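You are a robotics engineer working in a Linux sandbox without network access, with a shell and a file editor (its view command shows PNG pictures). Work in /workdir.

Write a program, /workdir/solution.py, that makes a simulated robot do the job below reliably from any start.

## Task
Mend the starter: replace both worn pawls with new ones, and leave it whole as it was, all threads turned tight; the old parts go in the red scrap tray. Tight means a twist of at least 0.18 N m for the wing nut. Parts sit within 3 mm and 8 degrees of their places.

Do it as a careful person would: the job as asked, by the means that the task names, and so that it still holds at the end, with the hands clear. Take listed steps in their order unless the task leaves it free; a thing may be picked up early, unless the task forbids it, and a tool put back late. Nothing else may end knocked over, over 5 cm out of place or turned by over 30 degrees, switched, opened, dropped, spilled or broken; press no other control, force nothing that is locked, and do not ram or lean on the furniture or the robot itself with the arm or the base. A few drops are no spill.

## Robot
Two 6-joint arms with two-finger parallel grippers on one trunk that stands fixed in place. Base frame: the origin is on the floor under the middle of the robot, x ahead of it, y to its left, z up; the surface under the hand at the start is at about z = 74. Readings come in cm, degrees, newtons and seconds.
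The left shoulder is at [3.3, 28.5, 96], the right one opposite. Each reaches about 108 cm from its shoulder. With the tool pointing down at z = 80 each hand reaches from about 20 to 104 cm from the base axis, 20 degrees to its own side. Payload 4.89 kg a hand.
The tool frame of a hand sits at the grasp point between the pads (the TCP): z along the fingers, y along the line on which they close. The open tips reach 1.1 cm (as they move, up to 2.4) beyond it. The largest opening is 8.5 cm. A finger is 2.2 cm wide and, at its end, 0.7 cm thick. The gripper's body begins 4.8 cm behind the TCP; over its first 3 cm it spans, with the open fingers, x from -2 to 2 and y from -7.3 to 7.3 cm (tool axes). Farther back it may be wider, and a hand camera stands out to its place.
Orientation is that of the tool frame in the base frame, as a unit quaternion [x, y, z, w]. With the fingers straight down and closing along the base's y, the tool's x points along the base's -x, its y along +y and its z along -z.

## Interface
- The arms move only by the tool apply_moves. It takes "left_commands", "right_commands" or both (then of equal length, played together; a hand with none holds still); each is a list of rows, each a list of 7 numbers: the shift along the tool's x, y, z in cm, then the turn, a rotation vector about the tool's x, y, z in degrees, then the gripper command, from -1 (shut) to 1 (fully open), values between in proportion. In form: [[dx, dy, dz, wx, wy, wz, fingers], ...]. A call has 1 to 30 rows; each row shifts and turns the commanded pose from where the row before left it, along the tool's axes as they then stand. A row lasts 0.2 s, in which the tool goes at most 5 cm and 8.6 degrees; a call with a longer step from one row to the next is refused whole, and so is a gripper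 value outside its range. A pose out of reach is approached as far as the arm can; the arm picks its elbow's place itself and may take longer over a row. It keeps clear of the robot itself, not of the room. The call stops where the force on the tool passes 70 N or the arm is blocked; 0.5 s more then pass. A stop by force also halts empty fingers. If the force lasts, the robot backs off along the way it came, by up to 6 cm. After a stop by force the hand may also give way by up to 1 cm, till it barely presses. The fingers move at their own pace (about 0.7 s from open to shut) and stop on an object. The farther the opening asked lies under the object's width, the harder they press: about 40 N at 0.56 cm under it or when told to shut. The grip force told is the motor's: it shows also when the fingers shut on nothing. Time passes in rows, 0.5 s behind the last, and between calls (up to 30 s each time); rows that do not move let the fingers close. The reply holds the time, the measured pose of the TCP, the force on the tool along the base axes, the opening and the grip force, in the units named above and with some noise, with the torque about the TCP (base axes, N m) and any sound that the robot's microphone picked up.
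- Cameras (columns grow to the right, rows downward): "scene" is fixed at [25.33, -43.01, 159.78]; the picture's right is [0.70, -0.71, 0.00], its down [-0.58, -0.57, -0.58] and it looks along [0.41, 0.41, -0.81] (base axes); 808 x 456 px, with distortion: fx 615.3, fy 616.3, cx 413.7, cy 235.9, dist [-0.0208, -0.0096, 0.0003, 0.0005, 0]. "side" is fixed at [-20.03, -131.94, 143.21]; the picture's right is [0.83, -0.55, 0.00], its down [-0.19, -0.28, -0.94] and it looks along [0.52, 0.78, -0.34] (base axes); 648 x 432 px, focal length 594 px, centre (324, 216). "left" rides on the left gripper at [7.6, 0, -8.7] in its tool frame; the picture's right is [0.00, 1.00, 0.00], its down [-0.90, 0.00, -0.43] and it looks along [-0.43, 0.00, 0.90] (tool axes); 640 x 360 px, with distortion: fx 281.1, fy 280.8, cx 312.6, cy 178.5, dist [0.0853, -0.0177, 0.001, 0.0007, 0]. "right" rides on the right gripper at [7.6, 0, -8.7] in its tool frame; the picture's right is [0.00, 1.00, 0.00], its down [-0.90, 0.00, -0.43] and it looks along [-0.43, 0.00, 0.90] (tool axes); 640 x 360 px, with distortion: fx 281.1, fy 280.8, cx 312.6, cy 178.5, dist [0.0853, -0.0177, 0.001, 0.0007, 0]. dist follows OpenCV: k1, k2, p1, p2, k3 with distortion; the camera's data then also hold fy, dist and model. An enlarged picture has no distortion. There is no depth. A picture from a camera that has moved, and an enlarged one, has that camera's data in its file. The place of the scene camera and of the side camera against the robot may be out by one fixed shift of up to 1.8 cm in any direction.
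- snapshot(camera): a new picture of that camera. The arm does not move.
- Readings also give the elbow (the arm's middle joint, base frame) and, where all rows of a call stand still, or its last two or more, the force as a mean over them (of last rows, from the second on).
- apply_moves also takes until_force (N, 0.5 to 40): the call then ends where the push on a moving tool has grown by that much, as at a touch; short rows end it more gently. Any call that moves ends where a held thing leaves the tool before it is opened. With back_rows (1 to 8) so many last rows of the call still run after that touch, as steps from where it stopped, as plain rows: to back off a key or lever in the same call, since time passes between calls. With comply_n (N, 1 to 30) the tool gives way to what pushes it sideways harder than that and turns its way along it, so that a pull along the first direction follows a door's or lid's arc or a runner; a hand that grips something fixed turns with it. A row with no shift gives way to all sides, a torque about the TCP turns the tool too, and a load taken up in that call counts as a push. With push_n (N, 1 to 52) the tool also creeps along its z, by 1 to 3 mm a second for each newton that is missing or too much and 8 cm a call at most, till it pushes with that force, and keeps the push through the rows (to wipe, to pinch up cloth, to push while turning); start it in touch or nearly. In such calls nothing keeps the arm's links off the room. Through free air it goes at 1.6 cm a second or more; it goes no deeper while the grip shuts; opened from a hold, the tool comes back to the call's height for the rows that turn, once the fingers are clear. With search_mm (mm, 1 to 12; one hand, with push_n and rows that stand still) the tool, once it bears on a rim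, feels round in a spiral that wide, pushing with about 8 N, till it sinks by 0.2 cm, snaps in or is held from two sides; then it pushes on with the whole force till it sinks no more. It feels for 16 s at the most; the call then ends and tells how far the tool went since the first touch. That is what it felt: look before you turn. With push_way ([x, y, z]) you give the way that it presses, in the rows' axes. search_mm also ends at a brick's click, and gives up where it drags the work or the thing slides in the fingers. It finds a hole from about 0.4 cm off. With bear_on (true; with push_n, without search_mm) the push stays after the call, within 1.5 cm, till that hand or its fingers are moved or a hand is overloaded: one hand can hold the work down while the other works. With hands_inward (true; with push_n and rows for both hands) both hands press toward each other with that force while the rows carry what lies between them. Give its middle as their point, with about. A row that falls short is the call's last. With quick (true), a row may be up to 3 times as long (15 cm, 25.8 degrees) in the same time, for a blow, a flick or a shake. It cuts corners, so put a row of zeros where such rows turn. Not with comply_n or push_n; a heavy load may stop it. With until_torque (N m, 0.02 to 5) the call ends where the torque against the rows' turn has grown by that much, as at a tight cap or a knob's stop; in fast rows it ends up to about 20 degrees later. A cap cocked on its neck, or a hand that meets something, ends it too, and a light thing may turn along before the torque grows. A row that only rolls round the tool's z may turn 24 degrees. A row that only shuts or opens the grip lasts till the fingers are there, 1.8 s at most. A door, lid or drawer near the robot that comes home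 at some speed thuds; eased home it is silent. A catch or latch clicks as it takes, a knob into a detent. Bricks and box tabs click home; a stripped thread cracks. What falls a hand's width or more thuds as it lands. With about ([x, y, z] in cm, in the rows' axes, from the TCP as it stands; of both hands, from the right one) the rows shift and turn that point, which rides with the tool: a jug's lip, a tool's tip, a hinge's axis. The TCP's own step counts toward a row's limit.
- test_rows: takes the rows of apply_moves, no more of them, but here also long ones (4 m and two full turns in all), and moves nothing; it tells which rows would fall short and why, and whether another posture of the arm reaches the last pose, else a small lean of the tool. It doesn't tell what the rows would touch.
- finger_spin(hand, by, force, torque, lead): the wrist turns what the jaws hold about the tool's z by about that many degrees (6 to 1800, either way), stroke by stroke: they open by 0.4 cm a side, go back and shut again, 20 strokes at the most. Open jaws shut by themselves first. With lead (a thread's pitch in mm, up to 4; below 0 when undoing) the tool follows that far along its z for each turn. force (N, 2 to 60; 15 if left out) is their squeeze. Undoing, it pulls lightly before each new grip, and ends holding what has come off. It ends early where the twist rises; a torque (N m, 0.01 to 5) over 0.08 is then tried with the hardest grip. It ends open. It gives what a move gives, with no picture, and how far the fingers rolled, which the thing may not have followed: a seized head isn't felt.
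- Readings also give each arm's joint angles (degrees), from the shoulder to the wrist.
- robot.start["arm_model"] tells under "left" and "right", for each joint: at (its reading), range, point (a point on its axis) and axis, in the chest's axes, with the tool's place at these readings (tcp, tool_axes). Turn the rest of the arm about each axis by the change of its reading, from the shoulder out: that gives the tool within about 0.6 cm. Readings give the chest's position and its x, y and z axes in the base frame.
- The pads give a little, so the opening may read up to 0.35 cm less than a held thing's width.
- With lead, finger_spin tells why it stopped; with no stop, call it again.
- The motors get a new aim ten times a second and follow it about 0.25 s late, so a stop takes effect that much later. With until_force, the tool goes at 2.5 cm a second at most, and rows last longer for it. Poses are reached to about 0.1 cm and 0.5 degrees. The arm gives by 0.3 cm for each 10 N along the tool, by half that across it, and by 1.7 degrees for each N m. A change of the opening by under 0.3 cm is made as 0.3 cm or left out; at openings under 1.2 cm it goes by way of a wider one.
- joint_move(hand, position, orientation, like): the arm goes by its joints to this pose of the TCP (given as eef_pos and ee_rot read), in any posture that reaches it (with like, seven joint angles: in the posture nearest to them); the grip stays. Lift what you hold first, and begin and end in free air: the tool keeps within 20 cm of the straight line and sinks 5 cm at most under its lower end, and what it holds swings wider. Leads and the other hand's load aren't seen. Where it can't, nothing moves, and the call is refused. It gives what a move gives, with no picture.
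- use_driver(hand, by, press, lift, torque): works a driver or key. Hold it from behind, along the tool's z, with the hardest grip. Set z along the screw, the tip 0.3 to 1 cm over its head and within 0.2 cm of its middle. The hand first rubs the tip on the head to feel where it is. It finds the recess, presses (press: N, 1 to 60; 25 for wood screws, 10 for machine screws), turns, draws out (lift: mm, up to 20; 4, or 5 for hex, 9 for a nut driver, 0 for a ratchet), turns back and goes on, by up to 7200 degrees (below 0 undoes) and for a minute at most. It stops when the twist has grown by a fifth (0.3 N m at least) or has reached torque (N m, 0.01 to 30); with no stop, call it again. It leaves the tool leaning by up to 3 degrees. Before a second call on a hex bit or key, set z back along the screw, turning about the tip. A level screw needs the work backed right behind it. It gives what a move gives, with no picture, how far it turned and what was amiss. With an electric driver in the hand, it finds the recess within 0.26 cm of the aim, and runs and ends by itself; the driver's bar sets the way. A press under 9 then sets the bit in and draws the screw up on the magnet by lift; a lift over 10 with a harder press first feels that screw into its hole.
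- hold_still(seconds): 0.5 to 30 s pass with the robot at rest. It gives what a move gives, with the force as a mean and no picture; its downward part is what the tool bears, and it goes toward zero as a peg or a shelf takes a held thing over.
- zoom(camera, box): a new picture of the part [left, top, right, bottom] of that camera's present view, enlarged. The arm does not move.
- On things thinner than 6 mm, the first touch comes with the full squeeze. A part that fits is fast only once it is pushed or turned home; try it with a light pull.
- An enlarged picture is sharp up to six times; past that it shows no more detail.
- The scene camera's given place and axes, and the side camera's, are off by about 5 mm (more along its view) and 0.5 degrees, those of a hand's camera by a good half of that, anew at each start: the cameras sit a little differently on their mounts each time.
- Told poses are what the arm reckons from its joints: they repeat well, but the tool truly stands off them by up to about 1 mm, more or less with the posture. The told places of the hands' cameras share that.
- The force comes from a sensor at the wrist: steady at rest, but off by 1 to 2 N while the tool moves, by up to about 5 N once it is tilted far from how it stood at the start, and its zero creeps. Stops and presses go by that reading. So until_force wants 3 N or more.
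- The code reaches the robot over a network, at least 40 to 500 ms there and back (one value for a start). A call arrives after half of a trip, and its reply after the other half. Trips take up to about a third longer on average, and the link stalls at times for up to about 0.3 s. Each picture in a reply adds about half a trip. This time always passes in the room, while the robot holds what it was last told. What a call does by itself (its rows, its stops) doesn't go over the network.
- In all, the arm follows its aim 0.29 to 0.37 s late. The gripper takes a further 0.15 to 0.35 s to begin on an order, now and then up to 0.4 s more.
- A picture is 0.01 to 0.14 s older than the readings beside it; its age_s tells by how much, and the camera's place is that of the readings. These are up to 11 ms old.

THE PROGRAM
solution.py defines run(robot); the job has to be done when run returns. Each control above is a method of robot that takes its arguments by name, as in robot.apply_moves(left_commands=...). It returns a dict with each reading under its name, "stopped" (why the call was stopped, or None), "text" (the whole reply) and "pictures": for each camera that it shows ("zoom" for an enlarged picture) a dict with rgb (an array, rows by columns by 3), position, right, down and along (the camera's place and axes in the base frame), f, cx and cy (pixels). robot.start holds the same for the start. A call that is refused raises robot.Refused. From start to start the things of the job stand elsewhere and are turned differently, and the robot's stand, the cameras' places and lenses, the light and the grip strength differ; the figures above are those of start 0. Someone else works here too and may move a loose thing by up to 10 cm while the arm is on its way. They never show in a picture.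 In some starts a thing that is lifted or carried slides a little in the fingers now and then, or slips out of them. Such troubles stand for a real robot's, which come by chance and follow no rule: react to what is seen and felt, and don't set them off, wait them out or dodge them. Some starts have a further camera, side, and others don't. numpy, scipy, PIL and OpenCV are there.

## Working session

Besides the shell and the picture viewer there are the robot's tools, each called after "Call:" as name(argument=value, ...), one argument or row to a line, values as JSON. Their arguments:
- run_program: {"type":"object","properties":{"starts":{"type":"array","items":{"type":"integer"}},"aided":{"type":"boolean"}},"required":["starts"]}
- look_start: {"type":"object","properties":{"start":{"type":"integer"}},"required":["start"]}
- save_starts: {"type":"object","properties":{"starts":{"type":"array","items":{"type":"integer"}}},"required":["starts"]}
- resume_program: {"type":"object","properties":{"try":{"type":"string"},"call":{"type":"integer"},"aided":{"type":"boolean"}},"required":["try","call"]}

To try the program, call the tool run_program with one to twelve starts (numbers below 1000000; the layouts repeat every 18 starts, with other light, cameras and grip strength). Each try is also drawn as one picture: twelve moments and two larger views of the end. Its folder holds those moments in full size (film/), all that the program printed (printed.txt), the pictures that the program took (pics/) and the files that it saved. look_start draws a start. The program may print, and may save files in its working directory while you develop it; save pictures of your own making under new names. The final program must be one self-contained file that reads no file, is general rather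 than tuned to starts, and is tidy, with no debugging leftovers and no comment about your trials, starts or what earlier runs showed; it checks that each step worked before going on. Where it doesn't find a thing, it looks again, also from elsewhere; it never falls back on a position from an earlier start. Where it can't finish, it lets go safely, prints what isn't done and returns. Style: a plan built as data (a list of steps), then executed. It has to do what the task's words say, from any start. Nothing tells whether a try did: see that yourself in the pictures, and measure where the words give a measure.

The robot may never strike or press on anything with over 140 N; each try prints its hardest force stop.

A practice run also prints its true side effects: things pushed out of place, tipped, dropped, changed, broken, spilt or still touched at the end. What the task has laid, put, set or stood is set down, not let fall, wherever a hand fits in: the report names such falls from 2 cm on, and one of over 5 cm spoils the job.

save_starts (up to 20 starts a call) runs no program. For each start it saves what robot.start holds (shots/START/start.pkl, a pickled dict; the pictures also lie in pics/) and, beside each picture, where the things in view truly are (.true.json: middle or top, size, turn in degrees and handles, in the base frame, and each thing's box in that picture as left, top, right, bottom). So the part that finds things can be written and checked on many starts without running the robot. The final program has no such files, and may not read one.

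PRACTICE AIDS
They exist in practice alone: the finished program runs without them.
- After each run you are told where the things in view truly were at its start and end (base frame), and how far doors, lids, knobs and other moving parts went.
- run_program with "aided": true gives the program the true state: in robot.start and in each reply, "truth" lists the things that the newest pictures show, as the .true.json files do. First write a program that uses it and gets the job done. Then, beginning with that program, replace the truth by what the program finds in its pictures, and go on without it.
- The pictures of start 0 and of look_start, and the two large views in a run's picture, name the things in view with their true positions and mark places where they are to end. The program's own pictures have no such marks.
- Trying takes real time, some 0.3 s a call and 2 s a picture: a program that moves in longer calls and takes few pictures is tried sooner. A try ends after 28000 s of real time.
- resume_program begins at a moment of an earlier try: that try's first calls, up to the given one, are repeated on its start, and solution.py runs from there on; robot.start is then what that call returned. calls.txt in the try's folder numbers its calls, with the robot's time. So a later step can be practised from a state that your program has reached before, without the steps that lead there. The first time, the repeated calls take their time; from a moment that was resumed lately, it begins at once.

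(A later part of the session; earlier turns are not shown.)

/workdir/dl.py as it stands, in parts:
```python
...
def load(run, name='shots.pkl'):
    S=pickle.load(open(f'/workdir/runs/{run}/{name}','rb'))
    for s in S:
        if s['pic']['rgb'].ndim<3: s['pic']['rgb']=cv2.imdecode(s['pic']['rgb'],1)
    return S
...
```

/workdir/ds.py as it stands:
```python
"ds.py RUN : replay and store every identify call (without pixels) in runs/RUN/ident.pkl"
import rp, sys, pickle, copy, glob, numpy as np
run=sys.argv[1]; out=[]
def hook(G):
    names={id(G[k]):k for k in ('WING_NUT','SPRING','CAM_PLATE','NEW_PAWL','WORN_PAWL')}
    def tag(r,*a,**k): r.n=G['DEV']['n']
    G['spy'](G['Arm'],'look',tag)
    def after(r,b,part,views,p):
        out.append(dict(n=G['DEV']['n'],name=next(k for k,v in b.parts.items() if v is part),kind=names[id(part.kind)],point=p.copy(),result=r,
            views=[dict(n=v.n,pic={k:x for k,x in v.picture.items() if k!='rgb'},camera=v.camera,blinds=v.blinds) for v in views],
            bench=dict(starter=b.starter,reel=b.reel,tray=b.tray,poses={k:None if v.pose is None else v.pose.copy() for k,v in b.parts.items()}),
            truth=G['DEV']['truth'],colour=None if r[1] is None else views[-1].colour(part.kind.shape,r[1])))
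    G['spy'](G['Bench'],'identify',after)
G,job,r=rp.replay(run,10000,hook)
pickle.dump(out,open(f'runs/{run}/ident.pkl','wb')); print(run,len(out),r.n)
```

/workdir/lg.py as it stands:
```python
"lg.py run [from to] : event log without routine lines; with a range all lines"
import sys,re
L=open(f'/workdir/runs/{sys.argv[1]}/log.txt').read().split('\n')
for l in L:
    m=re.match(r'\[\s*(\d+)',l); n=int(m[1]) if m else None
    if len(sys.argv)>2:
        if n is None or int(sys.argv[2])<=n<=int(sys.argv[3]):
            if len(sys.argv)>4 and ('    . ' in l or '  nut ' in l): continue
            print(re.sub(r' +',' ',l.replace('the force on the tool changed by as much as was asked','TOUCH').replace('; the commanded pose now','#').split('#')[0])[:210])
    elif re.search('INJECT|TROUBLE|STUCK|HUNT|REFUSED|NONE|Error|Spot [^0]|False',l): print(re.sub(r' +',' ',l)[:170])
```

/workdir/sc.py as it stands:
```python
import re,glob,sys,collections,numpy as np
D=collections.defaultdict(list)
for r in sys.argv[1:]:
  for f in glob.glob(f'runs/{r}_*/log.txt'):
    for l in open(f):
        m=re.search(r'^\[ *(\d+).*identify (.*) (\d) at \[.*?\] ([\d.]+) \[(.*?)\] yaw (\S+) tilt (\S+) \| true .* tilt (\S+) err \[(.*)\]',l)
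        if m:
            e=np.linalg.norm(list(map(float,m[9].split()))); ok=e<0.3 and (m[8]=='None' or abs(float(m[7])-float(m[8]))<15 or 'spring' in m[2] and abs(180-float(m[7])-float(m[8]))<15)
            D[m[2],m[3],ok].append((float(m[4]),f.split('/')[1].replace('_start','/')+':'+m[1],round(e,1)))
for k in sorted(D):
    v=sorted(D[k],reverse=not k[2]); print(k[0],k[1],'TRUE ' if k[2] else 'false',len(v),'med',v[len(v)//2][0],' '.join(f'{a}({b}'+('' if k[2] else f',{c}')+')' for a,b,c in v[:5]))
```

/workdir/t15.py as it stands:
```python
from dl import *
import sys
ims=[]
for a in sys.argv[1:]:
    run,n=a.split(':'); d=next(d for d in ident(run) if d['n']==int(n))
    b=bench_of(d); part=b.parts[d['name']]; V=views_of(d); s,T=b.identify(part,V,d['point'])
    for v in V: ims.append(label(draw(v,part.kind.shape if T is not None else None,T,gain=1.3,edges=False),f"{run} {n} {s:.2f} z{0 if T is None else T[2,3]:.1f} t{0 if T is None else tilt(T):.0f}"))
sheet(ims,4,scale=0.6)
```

Call:
run_program(
  starts=[18,19,20,21,22,23,24,25,28,33],
  aided=true,
)

```text
start 18: the program ran to its end; ended at 1310 s after 566 calls; force stops 0; side effects: none; picture: runs/015_start18/film.png
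truly, at the start (base frame, cm): new pawl middle [50.2, -25.5, 74.5], turned 15.0 degrees; new pawl middle [79.0, -20.4, 74.5], turned -110.0 degrees; cam plate middle [65.5, -5.0, 80.0], turned -90.0 degrees; brake spring middle [65.5, -5.0, 81.4], turned -90.0 degrees; wing nut middle [65.5, -5.0, 83.2], turned -90.0 degrees; worn pawl middle [66.5, -7.5, 78.8], turned -90.0 degrees; worn pawl middle [64.5, -2.5, 78.8], turned 90.0 degrees; red scrap tray top [64.7, 18.6, 74.4], turned -88.0 degrees; scrap tray middle [64.7, 18.6, 75.5], turned -88.0 degrees; leaflet middle [95.4, -2.8, 87.3], turned -84.0 degrees
truly, at the end (base frame, cm): new pawl middle [66.5, -7.5, 78.8], turned -90.0 degrees; new pawl middle [64.5, -2.5, 78.8], turned 90.0 degrees; cam plate middle [65.5, -5.0, 80.0], turned -40.0 degrees; brake spring middle [65.6, -5.0, 81.4], turned -5.0 degrees; wing nut middle [65.5, -5.0, 83.2], turned 128.0 degrees; worn pawl middle [64.8, 18.5, 74.9], turned 1.0 degrees; worn pawl middle [64.0, 15.0, 74.9], turned -138.0 degrees; red scrap tray top [64.7, 18.6, 74.4], turned -88.0 degrees; scrap tray middle [64.7, 18.6, 75.5], turned -88.0 degrees
take off the spring: it slipped out of the fingers
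solution.py:438: RuntimeWarning: overflow encountered in square
  near = np.clip(1 - (cv2.distanceTransform(clear, cv2.DIST_L2, 3) / reach) ** 2, 0, 1)
scrap the second worn pawl: it slipped out of the fingers
fit the first new pawl: it slipped out of the fingers
fit the first new pawl: the fingers did not get hold of it
fit the first new pawl: it slipped out of the fingers
Done: new pawls fitted, worn pawls in the tray, wing nut tight.
calls 566 time 1309.6 cpu 111

start 19: the program ran to its end; ended at 728 s after 372 calls; force stops 0; side effects: none; picture: runs/015_start19/film.png
truly, at the start (base frame, cm): new pawl middle [68.9, -10.2, 74.5], turned 27.0 degrees; new pawl middle [65.1, -23.5, 74.5], turned 157.0 degrees; cam plate middle [80.5, 0.0, 80.0], turned -90.0 degrees; brake spring middle [80.5, 0.0, 81.4], turned -90.0 degrees; wing nut middle [80.5, 0.0, 83.2], turned -90.0 degrees; worn pawl middle [81.5, -2.5, 78.8], turned -90.0 degrees; worn pawl middle [79.5, 2.5, 78.8], turned 90.0 degrees; red scrap tray top [78.8, 31.8, 74.4], turned -102.0 degrees; scrap tray middle [78.8, 31.8, 75.5], turned -102.0 degrees
truly, at the end (base frame, cm): new pawl middle [70.0, -6.9, 74.5], turned -157.0 degrees; new pawl middle [81.5, -2.5, 78.8], turned -90.0 degrees; cam plate middle [64.5, 7.6, 74.7], turned -44.0 degrees; brake spring middle [81.1, -16.4, 74.8], turned -66.0 degrees; wing nut middle [64.5, 0.2, 75.0], turned 55.0 degrees; worn pawl middle [78.7, 31.7, 74.9], turned 13.0 degrees; worn pawl middle [78.2, 27.8, 75.0], turned 21.0 degrees; red scrap tray top [78.8, 31.8, 74.4], turned -102.0 degrees
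scrap the second worn pawl: it slipped out of the fingers
fit the first new pawl: the fingers did not get hold of it
fit the second new pawl: it slipped out of the fingers
fit the second new pawl: the fingers find no room to take it
fit the second new pawl: the fingers find no room to take it
fit the second new pawl: the fingers find no room to take it
fit the second new pawl: the fingers find no room to take it
fit the second new pawl: the fingers find no room to take it
fit the second new pawl: the fingers find no room to take it
fit the second new pawl: the fingers find no room to take it
fit the second new pawl: the fingers find no room to take it
fit the second new pawl: the fingers find no room to take it
fit the second new pawl: the fingers find no room to take it
fit the second new pawl: the fingers find no room to take it
Not done: fit the second new pawl; see that the first still sits; put on the cam plate; put on the spring; screw the wing nut on tight
calls 372 time 727.9 cpu 79

start 20: the program ran to its end; ended at 833 s after 439 calls; force stops 0; side effects: none; picture: runs/015_start20/film.png
truly, at the start (base frame, cm): new pawl middle [51.1, -19.3, 74.5], turned -18.0 degrees; new pawl middle [76.1, -26.4, 74.5], turned 112.0 degrees; cam plate middle [75.5, -5.0, 80.0], turned -90.0 degrees; brake spring middle [75.5, -5.0, 81.4], turned -90.0 degrees; wing nut middle [75.5, -5.0, 83.2], turned -90.0 degrees; worn pawl middle [76.5, -7.5, 78.8], turned -90.0 degrees; worn pawl middle [74.5, -2.5, 78.8], turned 90.0 degrees; red scrap tray top [81.7, 22.6, 74.4], turned -115.0 degrees; scrap tray middle [81.7, 22.6, 75.5], turned -115.0 degrees
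truly, at the end (base frame, cm): new pawl middle [74.5, -2.6, 78.8], turned 90.0 degrees; new pawl middle [76.6, -7.5, 78.8], turned -89.0 degrees; cam plate middle [75.5, -5.0, 80.0], turned -30.0 degrees; brake spring middle [75.6, -5.0, 81.4], turned -24.0 degrees; wing nut middle [75.5, -5.0, 83.2], turned 142.0 degrees; worn pawl middle [81.8, 22.6, 74.9], turned 5.0 degrees; worn pawl middle [80.3, 19.9, 74.9], turned -131.0 degrees; red scrap tray top [81.7, 22.6, 74.4], turned -115.0 degrees
fit the second new pawl: the fingers did not get hold of it
fit the second new pawl: it slipped out of the fingers
Done: new pawls fitted, worn pawls in the tray, wing nut tight.
calls 439 time 832.5 cpu 58

start 21: the program ran to its end; ended at 659 s after 457 calls; force stops 0; side effects: none; picture: runs/015_start21/film.png
truly, at the start (base frame, cm): new pawl middle [69.5, -7.2, 74.5], turned -44.0 degrees; new pawl middle [85.1, -6.8, 74.5], turned 54.0 degrees; cam plate middle [75.5, 10.0, 80.0], turned -90.0 degrees; brake spring middle [75.5, 10.0, 81.4], turned -90.0 degrees; wing nut middle [75.5, 10.0, 83.2], turned -90.0 degrees; worn pawl middle [76.5, 7.5, 78.8], turned -90.0 degrees; worn pawl middle [74.5, 12.5, 78.8], turned 90.0 degrees; red scrap tray top [69.4, 38.2, 74.4], turned -69.0 degrees; scrap tray middle [69.4, 38.2, 75.5], turned -69.0 degrees
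truly, at the end (base frame, cm): new pawl middle [69.5, -7.2, 74.5], turned -44.0 degrees; new pawl middle [85.1, -6.8, 74.5], turned 54.0 degrees; cam plate middle [75.5, 10.0, 80.0], turned -90.0 degrees; brake spring middle [63.8, 8.4, 74.8], turned -90.0 degrees; wing nut middle [63.9, 12.5, 74.7], turned 108.0 degrees; worn pawl middle [76.5, 7.5, 78.8], turned -90.0 degrees; worn pawl middle [74.5, 12.5, 78.8], turned 90.0 degrees; red scrap tray top [69.4, 38.2, 74.4], turned -69.0 degrees; scrap tray middle [69.4, 38.2, 75.5], turned -69.0 degrees
take off the wing nut: it slipped out of the fingers
solution.py:438: RuntimeWarning: overflow encountered in square
  near = np.clip(1 - (cv2.distanceTransform(clear, cv2.DIST_L2, 3) / reach) ** 2, 0, 1)
take off the spring: it slipped out of the fingers
take off the spring: a part is nowhere to be seen
Not done: take off the spring; take off the cam plate; find the worn pawls; scrap the first worn pawl; scrap the second worn pawl; fit the first new pawl; fit the second new pawl; see that the first still sits; put on the cam plate; put on the spring; screw the wing nut on tight
calls 457 time 658.6 cpu 236

start 22: the program ran to its end; ended at 895 s after 486 calls; force stops 0; side effects: none; picture: runs/015_start22/film.png
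truly, at the start (base frame, cm): new pawl middle [68.1, -16.7, 74.5], turned 172.0 degrees; new pawl middle [78.1, -19.9, 74.5], turned -7.0 degrees; cam plate middle [75.5, 0.0, 80.0], turned -90.0 degrees; brake spring middle [75.5, 0.0, 81.4], turned -90.0 degrees; wing nut middle [75.5, 0.0, 83.2], turned -90.0 degrees; worn pawl middle [76.5, -2.5, 78.8], turned -90.0 degrees; worn pawl middle [74.5, 2.5, 78.8], turned 90.0 degrees; red scrap tray top [74.6, 24.5, 74.4], turned -60.0 degrees; scrap tray middle [74.6, 24.5, 75.5], turned -60.0 degrees
truly, at the end (base frame, cm): new pawl middle [76.5, -2.5, 78.8], turned -90.0 degrees; new pawl middle [74.4, 2.4, 78.8], turned 90.0 degrees; cam plate middle [75.5, 0.0, 80.0], turned -38.0 degrees; brake spring middle [75.5, 0.0, 81.4], turned -11.0 degrees; wing nut middle [75.5, 0.0, 83.2], turned 145.0 degrees; worn pawl middle [74.5, 24.5, 74.9], turned 7.0 degrees; worn pawl middle [76.0, 21.9, 74.9], turned 140.0 degrees; red scrap tray top [74.6, 24.5, 74.4], turned -60.0 degrees; scrap tray middle [74.6, 24.5, 75.5], turned -60.0 degrees
take off the wing nut: it slipped out of the fingers
fit the first new pawl: it slipped out of the fingers
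fit the first new pawl: it slipped out of the fingers
put on the spring: the fingers did not get hold of it
solution.py:438: RuntimeWarning: overflow encountered in square
  near = np.clip(1 - (cv2.distanceTransform(clear, cv2.DIST_L2, 3) / reach) ** 2, 0, 1)
screw the wing nut on tight: it slipped out of the fingers
Done: new pawls fitted, worn pawls in the tray, wing nut tight.
calls 486 time 895.3 cpu 61

start 23: the program ran to its end; ended at 755 s after 377 calls; force stops 1, the hardest at 70 N; side effects: none; picture: runs/015_start23/film.png
truly, at the start (base frame, cm): new pawl middle [70.1, -3.0, 74.5], turned 146.0 degrees; new pawl middle [71.9, -8.8, 74.5], turned -32.0 degrees; cam plate middle [80.5, 10.0, 80.0], turned -90.0 degrees; brake spring middle [80.5, 10.0, 81.4], turned -90.0 degrees; wing nut middle [80.5, 10.0, 83.2], turned -90.0 degrees; worn pawl middle [81.5, 7.5, 78.8], turned -90.0 degrees; worn pawl middle [79.5, 12.5, 78.8], turned 90.0 degrees; red scrap tray top [70.6, 37.9, 74.4], turned -116.0 degrees; scrap tray middle [70.6, 37.9, 75.5], turned -116.0 degrees
truly, at the end (base frame, cm): new pawl middle [79.4, 12.5, 78.8], turned 90.0 degrees; new pawl middle [81.6, 7.5, 78.8], turned -90.0 degrees; cam plate middle [64.0, 4.4, 74.7], turned -78.0 degrees; brake spring middle [82.4, 26.9, 74.8], turned -45.0 degrees; wing nut middle [64.1, 10.1, 75.0], turned 0.0 degrees; worn pawl middle [70.5, 37.8, 74.9], turned 18.0 degrees; worn pawl middle [71.9, 40.3, 74.9], turned 65.0 degrees; red scrap tray top [70.6, 37.9, 74.4], turned -116.0 degrees; scrap tray middle [70.6, 37.9, 75.5], turned -116.0 degrees
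scrap the second worn pawl: it slipped out of the fingers
fit the second new pawl: it slipped out of the fingers
fit the second new pawl: stopped in row 3 (left hand): the force on the tool passed its limit at 70 N (the readings are from after the stop); the commanded pose is now the measured one
fit the second new pawl: the arm fell short
fit the second new pawl: something lies where it was to go
fit the second new pawl: something lies where it was to go
fit the second new pawl: something lies where it was to go
fit the second new pawl: something lies where it was to go
fit the second new pawl: it slipped out of the fingers
fit the second new pawl: it slipped out of the fingers
fit the second new pawl: the arm fell short
Not done: fit the second new pawl; see that the first still sits; put on the cam plate; put on the spring; screw the wing nut on tight
calls 377 time 754.6 cpu 72

start 24: the program ran to its end; ended at 858 s after 416 calls; force stops 0; side effects: none; picture: runs/015_start24/film.png
truly, at the start (base frame, cm): new pawl middle [58.8, -25.6, 74.5], turned 48.0 degrees; new pawl middle [52.6, -26.3, 74.5], turned 173.0 degrees; cam plate middle [70.5, -5.0, 80.0], turned -90.0 degrees; brake spring middle [70.5, -5.0, 81.4], turned -90.0 degrees; wing nut middle [70.5, -5.0, 83.2], turned -90.0 degrees; worn pawl middle [71.5, -7.5, 78.8], turned -90.0 degrees; worn pawl middle [69.5, -2.5, 78.8], turned 90.0 degrees; red scrap tray top [75.3, 20.6, 74.4], turned -107.0 degrees; scrap tray middle [75.3, 20.6, 75.5], turned -107.0 degrees
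truly, at the end (base frame, cm): new pawl middle [71.5, -7.5, 78.8], turned -90.0 degrees; new pawl middle [69.5, -2.5, 78.8], turned 90.0 degrees; cam plate middle [70.5, -5.0, 80.0], turned -26.0 degrees; brake spring middle [70.5, -5.0, 81.4], turned -29.0 degrees; wing nut middle [70.5, -5.0, 83.2], turned 143.0 degrees; worn pawl middle [75.4, 20.6, 74.9], turned 3.0 degrees; worn pawl middle [74.0, 16.2, 74.9], turned 90.0 degrees; red scrap tray top [75.3, 20.6, 74.4], turned -107.0 degrees
solution.py:438: RuntimeWarning: overflow encountered in square
  near = np.clip(1 - (cv2.distanceTransform(clear, cv2.DIST_L2, 3) / reach) ** 2, 0, 1)
take off the wing nut: it slipped out of the fingers
Done: new pawls fitted, worn pawls in the tray, wing nut tight.
calls 416 time 858.3 cpu 49

start 25: the program ran to its end; ended at 994 s after 485 calls; force stops 0; side effects: none; picture: runs/015_start25/film.png
truly, at the start (base frame, cm): new pawl middle [70.5, -22.2, 74.5], turned 171.0 degrees; new pawl middle [75.2, -45.2, 74.5], turned -164.0 degrees; cam plate middle [85.5, -10.0, 80.0], turned -90.0 degrees; brake spring middle [85.5, -10.0, 81.4], turned -90.0 degrees; wing nut middle [85.5, -10.0, 83.2], turned -90.0 degrees; worn pawl middle [86.5, -12.5, 78.8], turned -90.0 degrees; worn pawl middle [84.5, -7.5, 78.8], turned 90.0 degrees; red scrap tray top [99.2, 16.6, 74.4], turned -82.0 degrees
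truly, at the end (base frame, cm): new pawl middle [86.6, -12.5, 78.8], turned -90.0 degrees; new pawl middle [84.5, -7.6, 78.8], turned 91.0 degrees; cam plate middle [85.5, -10.0, 80.0], turned 76.0 degrees; brake spring middle [85.5, -10.0, 81.4], turned -27.0 degrees; wing nut middle [85.5, -10.0, 83.2], turned 135.0 degrees; worn pawl middle [101.3, 15.6, 74.9], turned -156.0 degrees; worn pawl middle [97.9, 17.9, 74.9], turned 83.0 degrees; red scrap tray top [99.2, 16.6, 74.4], turned -82.0 degrees
take off the cam plate: it slipped out of the fingers
scrap the first worn pawl: it slipped out of the fingers
scrap the first worn pawl: it slipped out of the fingers
scrap the second worn pawl: it slipped out of the fingers
put on the cam plate: something lies where it was to go
Done: new pawls fitted, worn pawls in the tray, wing nut tight.
calls 485 time 994.2 cpu 61

start 28: the program ran to its end; ended at 1038 s after 521 calls; force stops 0; side effects: none; picture: runs/015_start28/film.png
truly, at the start (base frame, cm): new pawl middle [79.9, -1.8, 74.5], turned 100.0 degrees; new pawl middle [65.7, -8.8, 74.5], turned -21.0 degrees; cam plate middle [75.5, 10.0, 80.0], turned -90.0 degrees; brake spring middle [75.5, 10.0, 81.4], turned -90.0 degrees; wing nut middle [75.5, 10.0, 83.2], turned -90.0 degrees; worn pawl middle [76.5, 7.5, 78.8], turned -90.0 degrees; worn pawl middle [74.5, 12.5, 78.8], turned 90.0 degrees; red scrap tray top [73.8, 31.5, 74.4], turned -118.0 degrees; scrap tray middle [73.8, 31.5, 75.5], turned -118.0 degrees
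truly, at the end (base frame, cm): new pawl middle [74.5, 12.4, 78.8], turned 89.0 degrees; new pawl middle [76.6, 7.5, 78.8], turned -90.0 degrees; cam plate middle [75.5, 10.0, 80.0], turned -30.0 degrees; brake spring middle [75.4, 9.9, 81.4], turned -34.0 degrees; wing nut middle [75.5, 10.0, 83.2], turned -77.0 degrees; worn pawl middle [73.8, 31.5, 74.9], turned 13.0 degrees; worn pawl middle [72.5, 28.8, 74.9], turned -124.0 degrees; red scrap tray top [73.8, 31.5, 74.4], turned -118.0 degrees; scrap tray middle [73.8, 31.5, 75.5], turned -118.0 degrees
fit the second new pawl: it slipped out of the fingers
screw the wing nut on tight: it slipped out of the fingers
Done: new pawls fitted, worn pawls in the tray, wing nut tight.
calls 521 time 1038.4 cpu 80

start 33: the program ran to its end; ended at 736 s after 503 calls; force stops 0; side effects: none; picture: runs/015_start33/film.png
truly, at the start (base frame, cm): new pawl middle [76.1, 1.2, 74.5], turned -8.0 degrees; new pawl middle [55.7, -14.2, 74.5], turned -121.0 degrees; cam plate middle [65.5, 10.0, 80.0], turned -90.0 degrees; brake spring middle [65.5, 10.0, 81.4], turned -90.0 degrees; wing nut middle [65.5, 10.0, 83.2], turned -90.0 degrees; worn pawl middle [66.5, 7.5, 78.8], turned -90.0 degrees; worn pawl middle [64.5, 12.5, 78.8], turned 90.0 degrees; red scrap tray top [70.7, 36.7, 74.4], turned -74.0 degrees; scrap tray middle [70.7, 36.7, 75.5], turned -74.0 degrees
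truly, at the end (base frame, cm): new pawl middle [76.1, 1.2, 74.5], turned -8.0 degrees; new pawl middle [55.7, -14.2, 74.5], turned -121.0 degrees; cam plate middle [65.5, 10.0, 80.0], turned -90.0 degrees; brake spring middle [47.9, 9.1, 74.8], turned -121.0 degrees; wing nut middle [49.3, 10.6, 75.0], turned 8.0 degrees; worn pawl middle [66.5, 7.5, 78.8], turned -90.0 degrees; worn pawl middle [64.5, 12.5, 78.8], turned 90.0 degrees; red scrap tray top [70.7, 36.7, 74.4], turned -74.0 degrees; scrap tray middle [70.7, 36.7, 75.5], turned -74.0 degrees
take off the spring: it slipped out of the fingers
solution.py:438: RuntimeWarning: overflow encountered in square
  near = np.clip(1 - (cv2.distanceTransform(clear, cv2.DIST_L2, 3) / reach) ** 2, 0, 1)
take off the spring: a part is nowhere to be seen
Not done: take off the spring; take off the cam plate; find the worn pawls; scrap the first worn pawl; scrap the second worn pawl; fit the first new pawl; fit the second new pawl; see that the first still sits; put on the cam plate; put on the spring; screw the wing nut on tight
calls 503 time 736.2 cpu 284
```

```bash
cd /workdir; for s in 18 19 20 21 22 23 24 25 28 33; do echo "-- $s"; python lg.py 015_start$s | grep -v "it slipped" | sed 's/ yaw.*from stud//; s/tool \[.*held//' | uniq -f2 | cut -c1-110 | head -12; done
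```

```text
-- 18
[137 308] INJECT brake spring [ 65.92 -18.9 76.35] [ 0.4 -13.8 2.3]
[146 323] HUNT brake spring [ 65.96 -18.92 74.6 ]
[230 516] INJECT worn pawl [65.19 14.83 78.37] [-0.3 19.9 4.4]
[251 562] INJECT new pawl [ 60. -16.77 76.42] [ -5.5 -11.7 2.4]
[265 585] CHOOSE right Spot 65 w 3.39 4.09  [-0.9 -0. 2.02] False
[270 603] TROUBLE the fingers did not get hold of it
[275 613] CHOOSE right Spot 0 w 1.1 2.2  [0. 0. 2.11] False
[289 644] CHOOSE right Spot 65 w 3.39 4.49  [-0.5 -0. 1.94] False
[309 699] INJECT new pawl [ 61.19 -15.93 79.24] [ -4.3 -10.9 5.2]
[318 715] HUNT new pawl [ 61.21 -15.95 74.6 ]
[338 758] CHOOSE right Spot 65 w 3.39 4.49  [-0.9 -0. 2.02] False
[416 952] HUNT brake spring [ 71.47 -20.05 74.76]
-- 19
[198 367] INJECT worn pawl [77.93 26.11 78.19] [-2.5 26.2 4.2]
[219 404] TROUBLE the fingers did not get hold of it
[224 410] HUNT new pawl [ 65.08 -23.52 74.54]
[266 498] HUNT new pawl [72.63 -1.99 75.7 ]
[274 517] CHOOSE left NONE
[278 523] CHOOSE right NONE
[278 523] TROUBLE the fingers find no room to take it
[282 528] CHOOSE right NONE
[287 542] CHOOSE left NONE
[287 542] TROUBLE the fingers find no room to take it
[291 548] CHOOSE left NONE
[296 562] CHOOSE right NONE
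-- 20
[235 437] TROUBLE the fingers did not get hold of it
[240 442] HUNT new pawl [ 51.08 -19.37 74.53]
[254 467] INJECT new pawl [59.1 -8.98 76.91] [-16.4 -3.9 2.9]
[267 485] CHOOSE right Spot 65 w 3.39 3.99  [-0.5 -0. 1.94] False
-- 21
[123 215] INJECT wing nut [68.35 10.17 81.49] [-7.2 0.2 7.5]
[132 226] HUNT wing nut [68.34 10.18 75.7 ]
[152 259] INJECT brake spring [66.37 8.98 79.45] [-9.1 -0.9 5.4]
[165 277] HUNT brake spring [63.84 8.3 74.75]
[454 651] STUCK a part is nowhere to be seen
-- 22
[120 211] INJECT wing nut [61.17 0.13 76.46] [-14.3 0.1 2.5]
[221 405] INJECT new pawl [ 69.6 -14.8 76. ] [ -5.9 -14.8 2. ]
[236 430] INJECT new pawl [75.61 -6.84 80.58] [ 0.1 -6.8 6.6]
[245 442] HUNT new pawl [75.6 -6.84 78.3 ]
[323 594] TROUBLE the fingers did not get hold of it
[328 601] HUNT brake spring [59.96 -7.35 74.8 ]
[362 657] INJECT wing nut [62.99 0.71 77.14] [-12.5 0.7 3.1]
-- 23
[199 392] INJECT worn pawl [79.13 13.53 84.24] [-1.4 3.6 10.2]
[208 406] HUNT worn pawl [79.1 13.57 78.8 ]
[263 518] INJECT new pawl [72.83 7.02 79.6 ] [-7.7 -2.9 5.6]
[276 536] CHOOSE left Spot 65 w 3.39 4.49  [-0.9 -0. 1.94] False
[281 547] TROUBLE stopped in row 3 (left hand): the force on the tool passed its limit at 70 N (the readings a
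[283 550] TROUBLE the arm fell short
[287 557] TROUBLE something lies where it was to go
[302 587] INJECT new pawl [60.71 -3.69 77.48] [-19.8 -13.6 3.5]
[311 599] CHOOSE left Spot 65 w 3.39 4.49  [-0.5 -0. 1.94] False
[317 616] INJECT new pawl [61.48 -5.99 77.73] [-19.1 -15.9 3.7]
[330 636] CHOOSE left Spot 65 w 3.39 4.49  [-0.5 -0. 1.94] False
[337 658] TROUBLE the arm fell short
-- 24
[121 233] INJECT wing nut [58.69 -4.65 78.16] [-11.8 0.4 4.2]
-- 25
[152 292] INJECT cam plate [ 85.5 -20.15 79.96] [ 0. -10.1 6. ]
[196 382] INJECT worn pawl [91.06 13.36 78.4 ] [ 5.6 23.4 4.4]
[211 408] INJECT worn pawl [97.98 16.09 78.41] [12.5 26.1 4.4]
[248 497] INJECT worn pawl [78.14 7.52 78.36] [-7.3 17.5 4.4]
[326 660] CHOOSE right Spot 17 w 6.35 7.45  [-0.1 -0. 1.03] False
[334 683] TROUBLE something lies where it was to go
-- 28
[238 464] INJECT new pawl [78.33 2.55 79.55] [ 2.8 -7.4 5.5]
[247 477] HUNT new pawl [78.33 2.54 75.7 ]
[270 528] CHOOSE left Spot 0 w 1.1 2.2  [0. 0. 2.11] False
[285 565] CHOOSE left Spot 65 w 3.39 4.49  [-0.5 -0. 1.94] False
[370 738] INJECT wing nut [59.98 10.65 76.38] [-15.5 0.7 2.4]
[383 758] CHOOSE left Spot 65 w 4.0 5.1  [-0.12 -0. 2.12] False
-- 33
[ 3 2] calibrated right False [ 7.66 0.01 -8.56]
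[141 262] INJECT brake spring [60.18 7.67 82.13] [-5.3 -2.3 8.1]
[150 274] HUNT brake spring [60.17 7.67 78.8 ]
[500 728] STUCK a part is nowhere to be seen
```

```bash
cd /workdir; export OMP_NUM_THREADS=1; (ls runs | grep ^015 | timeout 570 xargs -P2 -n1 python ds.py 2>&1 | grep ^015); python sc.py 015
```

```text
015_start18 0 17
015_start19 0 16
015_start20 0 16
015_start21 0 17
015_start22 0 16
015_start24 0 16
015_start23 0 23
015_start25 0 17
015_start28 0 17
015_start33 0 20
brake spring 1 false 160 med 0.4 0.7(015/21:182,0.3) 0.68(015/21:277,15.3) 0.67(015/33:309,17.7) 0.67(015/21:283,15.2) 0.64(015/33:275,19.3)
brake spring 1 TRUE  41 med 0.48 0.32(015/33:190) 0.33(015/33:349) 0.37(015/33:436) 0.38(015/33:230) 0.39(015/21:249)
brake spring 2 false 10 med 0.33 0.5(015/33:471,15.9) 0.42(015/33:475,16.0) 0.36(015/21:244,12.8) 0.35(015/33:293,16.8) 0.35(015/21:454,13.5)
brake spring 2 TRUE  54 med 0.79 0.39(015/33:500) 0.4(015/33:225) 0.4(015/33:431) 0.41(015/21:240) 0.44(015/33:427)
cam plate 2 TRUE  31 med 0.79 0.57(015/25:165) 0.57(015/25:326) 0.7(015/25:161) 0.73(015/22:150) 0.73(015/22:314)
new pawl 1 false 19 med 0.36 0.78(015/18:331,0.3) 0.66(015/18:334,9.9) 0.47(015/28:261,7.7) 0.47(015/21:18,43.0) 0.45(015/18:324,35.5)
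new pawl 1 TRUE  27 med 0.91 0.75(015/19:16) 0.77(015/18:322) 0.8(015/19:17) 0.81(015/25:18) 0.85(015/20:20)
new pawl 2 false 7 med 0.33 0.53(015/22:245,15.3) 0.51(015/19:266,7.4) 0.42(015/28:247,2.3) 0.33(015/28:256,6.7) 0.27(015/18:318,9.0)
new pawl 2 TRUE  82 med 0.98 0.86(015/23:272) 0.87(015/20:227) 0.88(015/18:275) 0.88(015/19:249) 0.88(015/23:276)
wing nut 1 TRUE  1 med 0.83 0.83(015/21:137)
wing nut 2 false 1 med 0.3 0.3(015/21:132,2.9)
wing nut 2 TRUE  42 med 0.9 0.79(015/21:141) 0.83(015/33:131) 0.84(015/22:371) 0.85(015/19:127) 0.85(015/28:130)
worn pawl 1 TRUE  1 med 0.99 0.99(015/23:214)
worn pawl 2 false 1 med 0.58 0.58(015/25:220,0.3)
worn pawl 2 TRUE  39 med 0.93 0.79(015/22:173) 0.85(015/24:175) 0.85(015/25:229) 0.86(015/18:204) 0.86(015/19:171)
```

```bash
cd /workdir; sed -i "s/,colour=None if r\[1\] is None else views\[-1\].colour(part.kind.shape,r\[1\])//" ds.py; export OMP_NUM_THREADS=1; (ls runs | grep ^015 | timeout 575 xargs -P2 -n1 python ds.py 2>&1 | grep ^015 | tr '\n' ' ')
```

```text
015_start19 43 372 015_start18 77 566 015_start20 31 439 015_start22 33 486 015_start23 27 377 015_start24 25 416 015_start21 217 457 015_start25 33 485 015_start28 40 521 
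```

```bash
cd /workdir; python t15.py 015_start21:165 015_start33:225 015_start19:274 015_start25:165 015_start25:220 015_start22:245; grep -h "identify brake spring 2" runs/015_*/log.txt | grep -v "None" | sed 's/  */ /g' | awk '{ for(i=1;i<=NF;i++) if ($i ~ /^0\.[0-9]+$/ && $(i-1) ~ /\]$/) {print $i; break} }' | sort -n | tr '\n' ' '; python lg.py 015_start21 158 166 x | cut -c1-170
```

```text
0.26 0.27 0.28 0.29 0.33 0.35 0.35 0.36 0.39 0.4 0.4 0.41 0.42 0.44 0.46 0.46 0.47 0.48 0.48 0.48 0.48 0.49 0.49 0.5 0.51 0.52 0.52 0.53 0.54 0.54 0.54 0.55 0.59 0.6 0.77 0.78 0.79 0.79 0.79 0.79 0.79 0.8 0.81 0.82 0.82 0.83 0.83 0.84 0.85 0.86 0.96 0.97 0.97 0.98 0.98 0.99 0.99 0.99 0.99 0.99 0.99 [161 270] identify brake spring 2 at [66.4 9. 75.7] 0.6 [63.84 8.3 74.75] yaw 175 tilt 90 | true [63.8, 8.4, 74.8] yaw -90.0 tilt 90 err [ 0.04 -0.1 -0.05]
[165 277] identify brake spring 2 at [63.8 8.3 74.8] 0.49 [63.84 8.32 74.74] yaw -169 tilt 90 | true [63.8, 8.4, 74.8] yaw -90.0 tilt 90 err [ 0.04 -0.08 -0.06]
[165 277] HUNT brake spring [63.84 8.3 74.75]
Traceback (most recent call last):
  File "/workdir/t15.py", line 5, in <module>
    run,n=a.split(':'); d=next(d for d in ident(run) if d['n']==int(n))
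                          ~~~~^^^^^^^^^^^^^^^^^^^^^^^^^^^^^^^^^^^^^^^^^
StopIteration
```

View /workdir/pics/m.png

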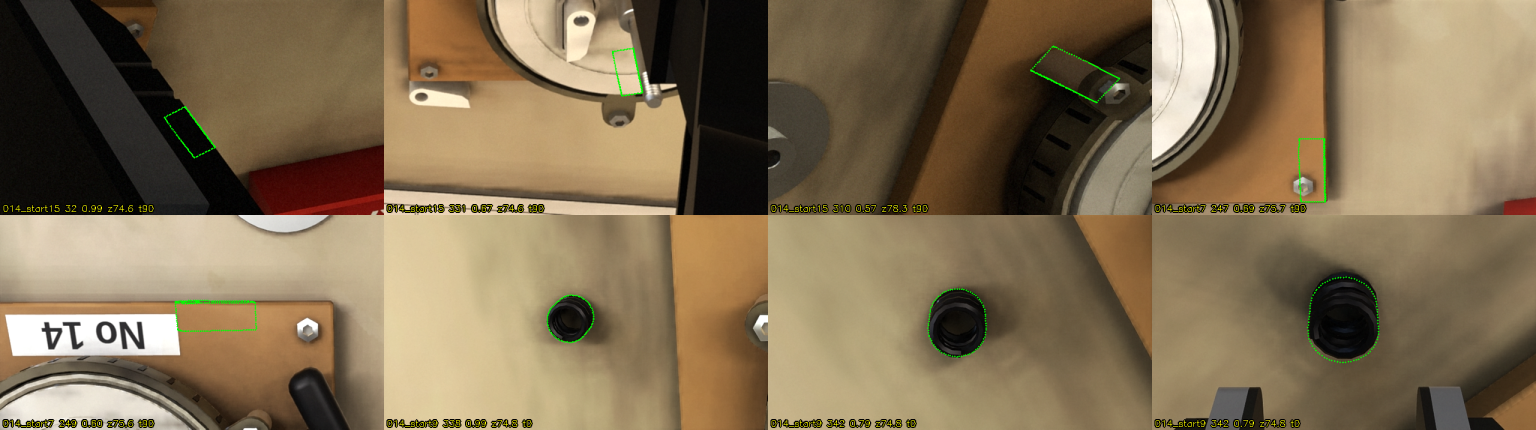

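```bash
cd /workdir; export OMP_NUM_THREADS=1; timeout 550 python ds.py 015_start33 | tail -1; python t15.py 015_start21:165 015_start33:225 015_start19:274 015_start25:165 015_start25:220 015_start22:245
```

```text
015_start33 280 503sol:438: RuntimeWarning: overflow encountered in square
```

View /workdir/pics/m.png

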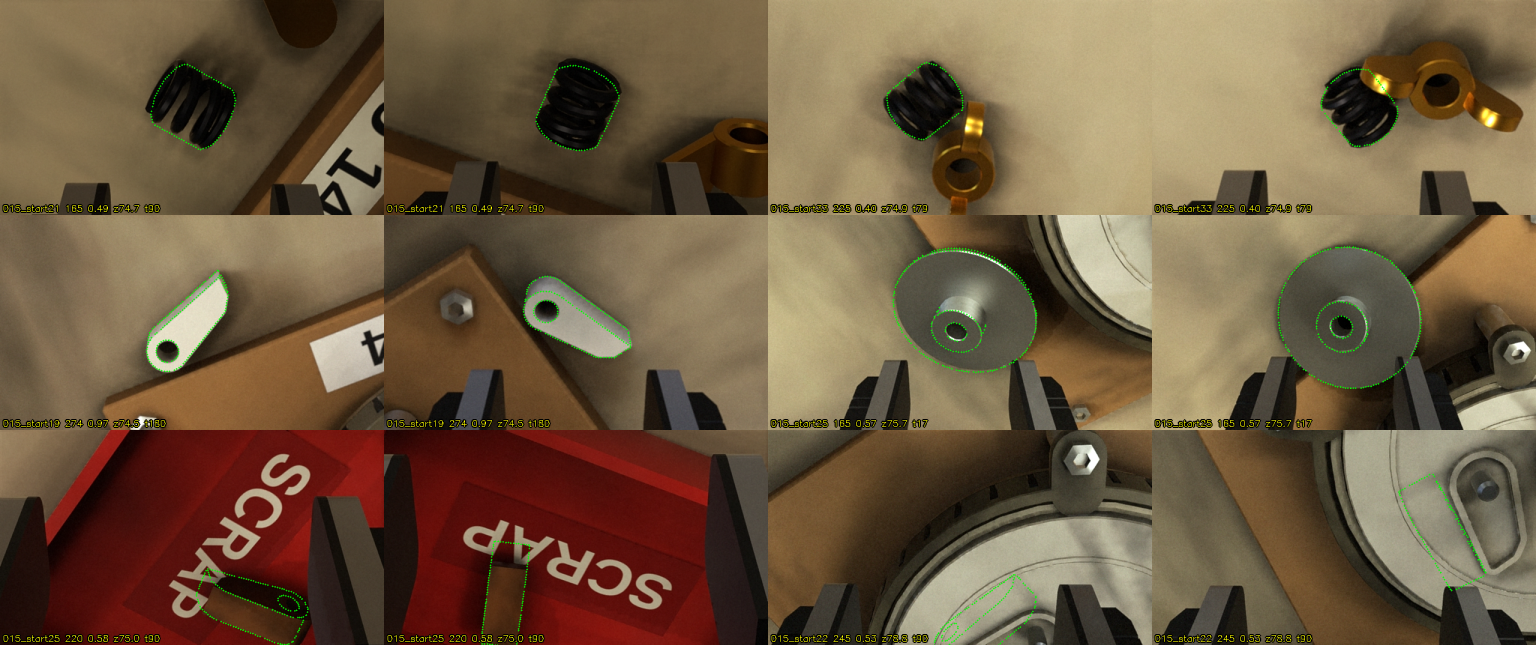

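```bash
cd /workdir; python lg.py 015_start23 276 291 | grep -v sides | cut -c1-200; python lg.py 015_start23 330 338 | grep -v sides | cut -c1-200; python lg.py 015_start18 265 275 | grep -v sides| cut -c1-170; python - <<'E'
import pickle
st,calls=pickle.load(open('runs/015_start23/calls.pkl','rb'))
for k in (280,281,283,336,337): print(k,calls[k-1][2]['left_joint angles'],calls[k-1][2]['left_elbow'],calls[k-1][2]['left_ee_rot'])
E
```

```text
[276 536] identify new pawl 2 at [72.8 8.7 75.7] 0.88 [72.86 8.68 75.7 ] yaw -65 tilt 90 | true [72.8, 8.7, 75.8] yaw 204.0 tilt 90 err [ 0.06 -0.02 -0.1 ]
[276 536] CHOOSE left Spot 65 w 3.39 4.49 tool [72.05 8.3 77.65] [24.88 -0. ] held [-0.9 -0. 1.94] False
[277 540] . l 11 [72.05, 8.25, 82.25] q7 41.3 w 4.47 F [0.4, 0.4, -0.6] Mz 0.0 
[278 542] . l 10 {'until_force': 8} [72.07, 8.31, 77.64] q7 41.1 w 4.47 F [0.9, 0.5, 0.3] Mz 0.01 
[279 544] . l 2 [72.08, 8.29, 77.71] q7 41.1 w 3.2 F [0.7, 0.9, 2.3] Mz 0.0 
[280 546] . l 3 {'until_force': 15} [72.07, 8.28, 78.0] q7 41.2 w 3.15 F [0.9, -0.1, -0.2] Mz 0.0 
[281 547] . l 4 [72.29, 8.27, 80.23] q7 41.2 w 1.25 F [-2.7, 4.4, 32.5] Mz 0.01 ['stops so far: 1, the hardest at 70 N', 'stopped in row 3 (left hand): the force on the tool passed its limit at 70 N (
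[281 547] TROUBLE stopped in row 3 (left hand): the force on the tool passed its limit at 70 N (the readings are from after the stop); the commanded pose is now the measured one
[282 548] . l 2 [72.3, 8.26, 80.23] q7 41.3 w 1.25 F [-1.5, 4.5, 31.8] Mz 0.01 ['stops so far: 1, the hardest at 70 N']
[283 550] . l 3 [72.07, 8.29, 81.28] q7 41.3 w 1.25 F [1.2, 0.3, -0.5] Mz -0.01 ['stops so far: 1, the hardest at 70 N']
[283 550] TROUBLE the arm fell short
[284 551] . l 2 [72.07, 8.26, 81.27] q7 41.4 w 1.25 F [0.6, 0.1, -0.4] Mz -0.01 ['stops so far: 1, the hardest at 70 N']
[285 552] . l 2 [72.08, 8.25, 82.99] q7 41.4 w 1.25 F [0.9, -0.1, -0.4] Mz -0.01 ['stops so far: 1, the hardest at 70 N']
[286 555] . l 11 [63.68, 17.69, 79.49] q7 30.4 w 1.25 F [1.6, -0.2, 0.5] Mz 0.0 ['stops so far: 1, the hardest at 70 N']
[287 557] . l 24 {'until_force': 4} [63.68, 17.69, 79.04] q7 30.3 w 1.25 F [1.4, 0.4, 0.3] Mz 0.01 ['stops so far: 1, the hardest at 70 N', "stopped in row 6 (left hand): TOUCH
[287 557] lowered 2.52
[287 557] TROUBLE something lies where it was to go
[288 558] . l 2 [63.68, 17.69, 79.04] q7 30.3 w 1.25 F [1.0, 0.2, 0.3] Mz 0.0 ['stops so far: 1, the hardest at 70 N']
[289 559] . l 1 [63.68, 17.7, 79.38] q7 30.3 w 1.25 F [1.0, -0.6, 0.2] Mz 0.0 ['stops so far: 1, the hardest at 70 N']
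[290 564] . l 21 [69.48, -6.03, 79.45] q7 30.3 w 1.25 F [0.7, 0.6, -0.3] Mz 0.0 ['stops so far: 1, the hardest at 70 N']
[291 566] . l 24 {'until_force': 4} [69.48, -6.01, 79.04] q7 30.3 w 1.25 F [0.9, 0.4, 0.0] Mz 0.01 ['stops so far: 1, the hardest at 70 N', "stopped in row 6 (left hand): TOUCH
[291 566] lowered 2.52
[291 566] TROUBLE something lies where it was to go

[330 636] identify new pawl 2 at [59.6 -7.4 74.6] 0.97 [59.62 -7.4 74.58] yaw 39 tilt 90 | true [59.6, -7.3, 74.6] yaw -52.0 tilt 90 err [ 0.02 -0.1 -0.02]
[330 636] CHOOSE left Spot 65 w 3.39 4.49 tool [59.93 -7.79 76.52] [128.76 -0. ] held [-0.5 -0. 1.94] False
[331 644] . l 27 [59.96, -7.9, 81.63] q7 160.7 w 4.47 F [1.1, -0.1, -0.3] Mz -0.01 ['stops so far: 1, the hardest at 70 N']
[332 646] . l 11 {'until_force': 8} [59.94, -7.81, 76.48] q7 160.7 w 4.47 F [0.4, 0.3, 0.2] Mz 0.01 ['stops so far: 1, the hardest at 70 N']
[333 649] . l 2 [59.95, -7.85, 76.56] q7 160.7 w 3.2 F [0.0, 0.0, 2.3] Mz 0.01 ['stops so far: 1, the hardest at 70 N']
[334 650] . l 3 {'until_force': 15} [59.94, -7.81, 76.85] q7 160.7 w 3.15 F [1.1, 0.1, -0.9] Mz -0.02 ['stops so far: 1, the hardest at 70 N']
[335 652] . l 3 [59.94, -7.83, 79.4] q7 160.7 w 3.15 F [1.6, 0.4, -0.4] Mz -0.03 ['stops so far: 1, the hardest at 70 N']
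[336 657] . l 30 [60.32, -7.42, 79.4] q7 -2.1 w 3.15 F [2.3, -0.8, 0.8] Mz 0.08 ['stops so far: 1, the hardest at 70 N']
[337 658] . l 5 [60.23, -7.36, 79.42] q7 -2.5 w 3.15 F [0.9, -0.9, 1.6] Mz 0.01 ['stops so far: 1, the hardest at 70 N']
[337 658] TROUBLE the arm fell short
[338 659] . l 2 [60.23, -7.35, 79.41] q7 -2.5 w 3.15 F [1.4, -0.8, 1.4] Mz 0.05 ['stops so far: 1, the hardest at 70 N']

[265 585] identify new pawl 2 at [ 61.1 -18.1 74.6] 0.94 [ 61.08 -18.1 74.57] yaw 66 tilt 90 | true [61.0, -18.1, 74.6] yaw -24.0 tilt 90 err [ 0.08 -0. -0.03]
[265 585] CHOOSE right Spot 65 w 3.39 4.09 tool [ 61.83 -18.61 76.6 ] [155.55 -0. ] held [-0.9 -0. 2.02] False
[266 594] . r 25 [61.92, -18.57, 80.17] q7 -145.9 w 4.51 F [0.0, -0.1, 1.0] Mz 0.0 
[267 596] . r 2 [61.91, -18.57, 80.16] q7 -145.8 w 4.11 F [0.5, -0.5, 0.5] Mz 0.0 
[268 599] . r 8 {'until_force': 8} [61.88, -18.57, 76.88] q7 -145.8 w 4.11 F [0.4, -0.3, 2.5] Mz 0.02 ["stopped in row 8 (right hand): TOUCH
[269 601] . r 2 [61.99, -18.59, 77.61] q7 -145.9 w 0.0 F [-1.9, -1.4, 18.2] Mz 0.01 
[270 603] . r 2 [61.97, -18.59, 77.55] q7 -145.8 w 4.07 F [-0.1, -0.5, 1.1] Mz 0.01 
[270 603] TROUBLE the fingers did not get hold of it
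[271 605] . r 3 [61.9, -18.54, 79.48] q7 -145.7 w 4.07 F [0.2, 0.0, 0.4] Mz 0.01 
[272 609] . r 15 [61.13, -18.06, 81.08] q7 -40.0 w 4.07 F [0.2, -0.3, 0.3] Mz 0.0 
[274 613] . r 11 [61.09, -18.05, 82.05] q7 40.1 w 4.07 F [0.5, 0.0, 0.4] Mz 0.0 
[275 613] identify new pawl 2 at [ 61.1 -18.1 74.6] 0.88 [ 61.46 -17.46 74.57] yaw 66 tilt 90 | true [61.4, -17.4, 74.6] yaw -24.0 tilt 90 err [ 0.06 -0.06 -0.03]
[275 613] CHOOSE right Spot 0 w 1.1 2.2 tool [ 61.46 -17.46 76.68] [65.61 -0. ] held [0. 0. 2.11] False

280 [16.6, 47.0, 0.0, 78.5, 125.4, 89.8, 41.2] [35.6, 32.49, 125.02] [-0.213, 0.977, -0.001, -0.002]
281 [16.6, 45.3, 0.0, 78.3, 124.5, 90.0, 41.2] [34.71, 32.7, 125.91] [-0.213, 0.977, -0.004, 0.007]
283 [16.6, 44.7, 0.0, 77.2, 121.4, 90.1, 41.3] [34.4, 32.8, 126.19] [-0.214, 0.977, 0.003, -0.003]
336 [32.3, 83.9, 0.0, 0.9, 42.3, 91.5, -2.1] [41.4, 18.81, 100.49] [0.28, 0.889, 0.106, -0.347]
337 [32.8, 82.4, 0.0, 4.1, 44.0, 93.0, -2.5] [41.0, 18.6, 101.6] [0.292, 0.885, 0.118, -0.343]
```

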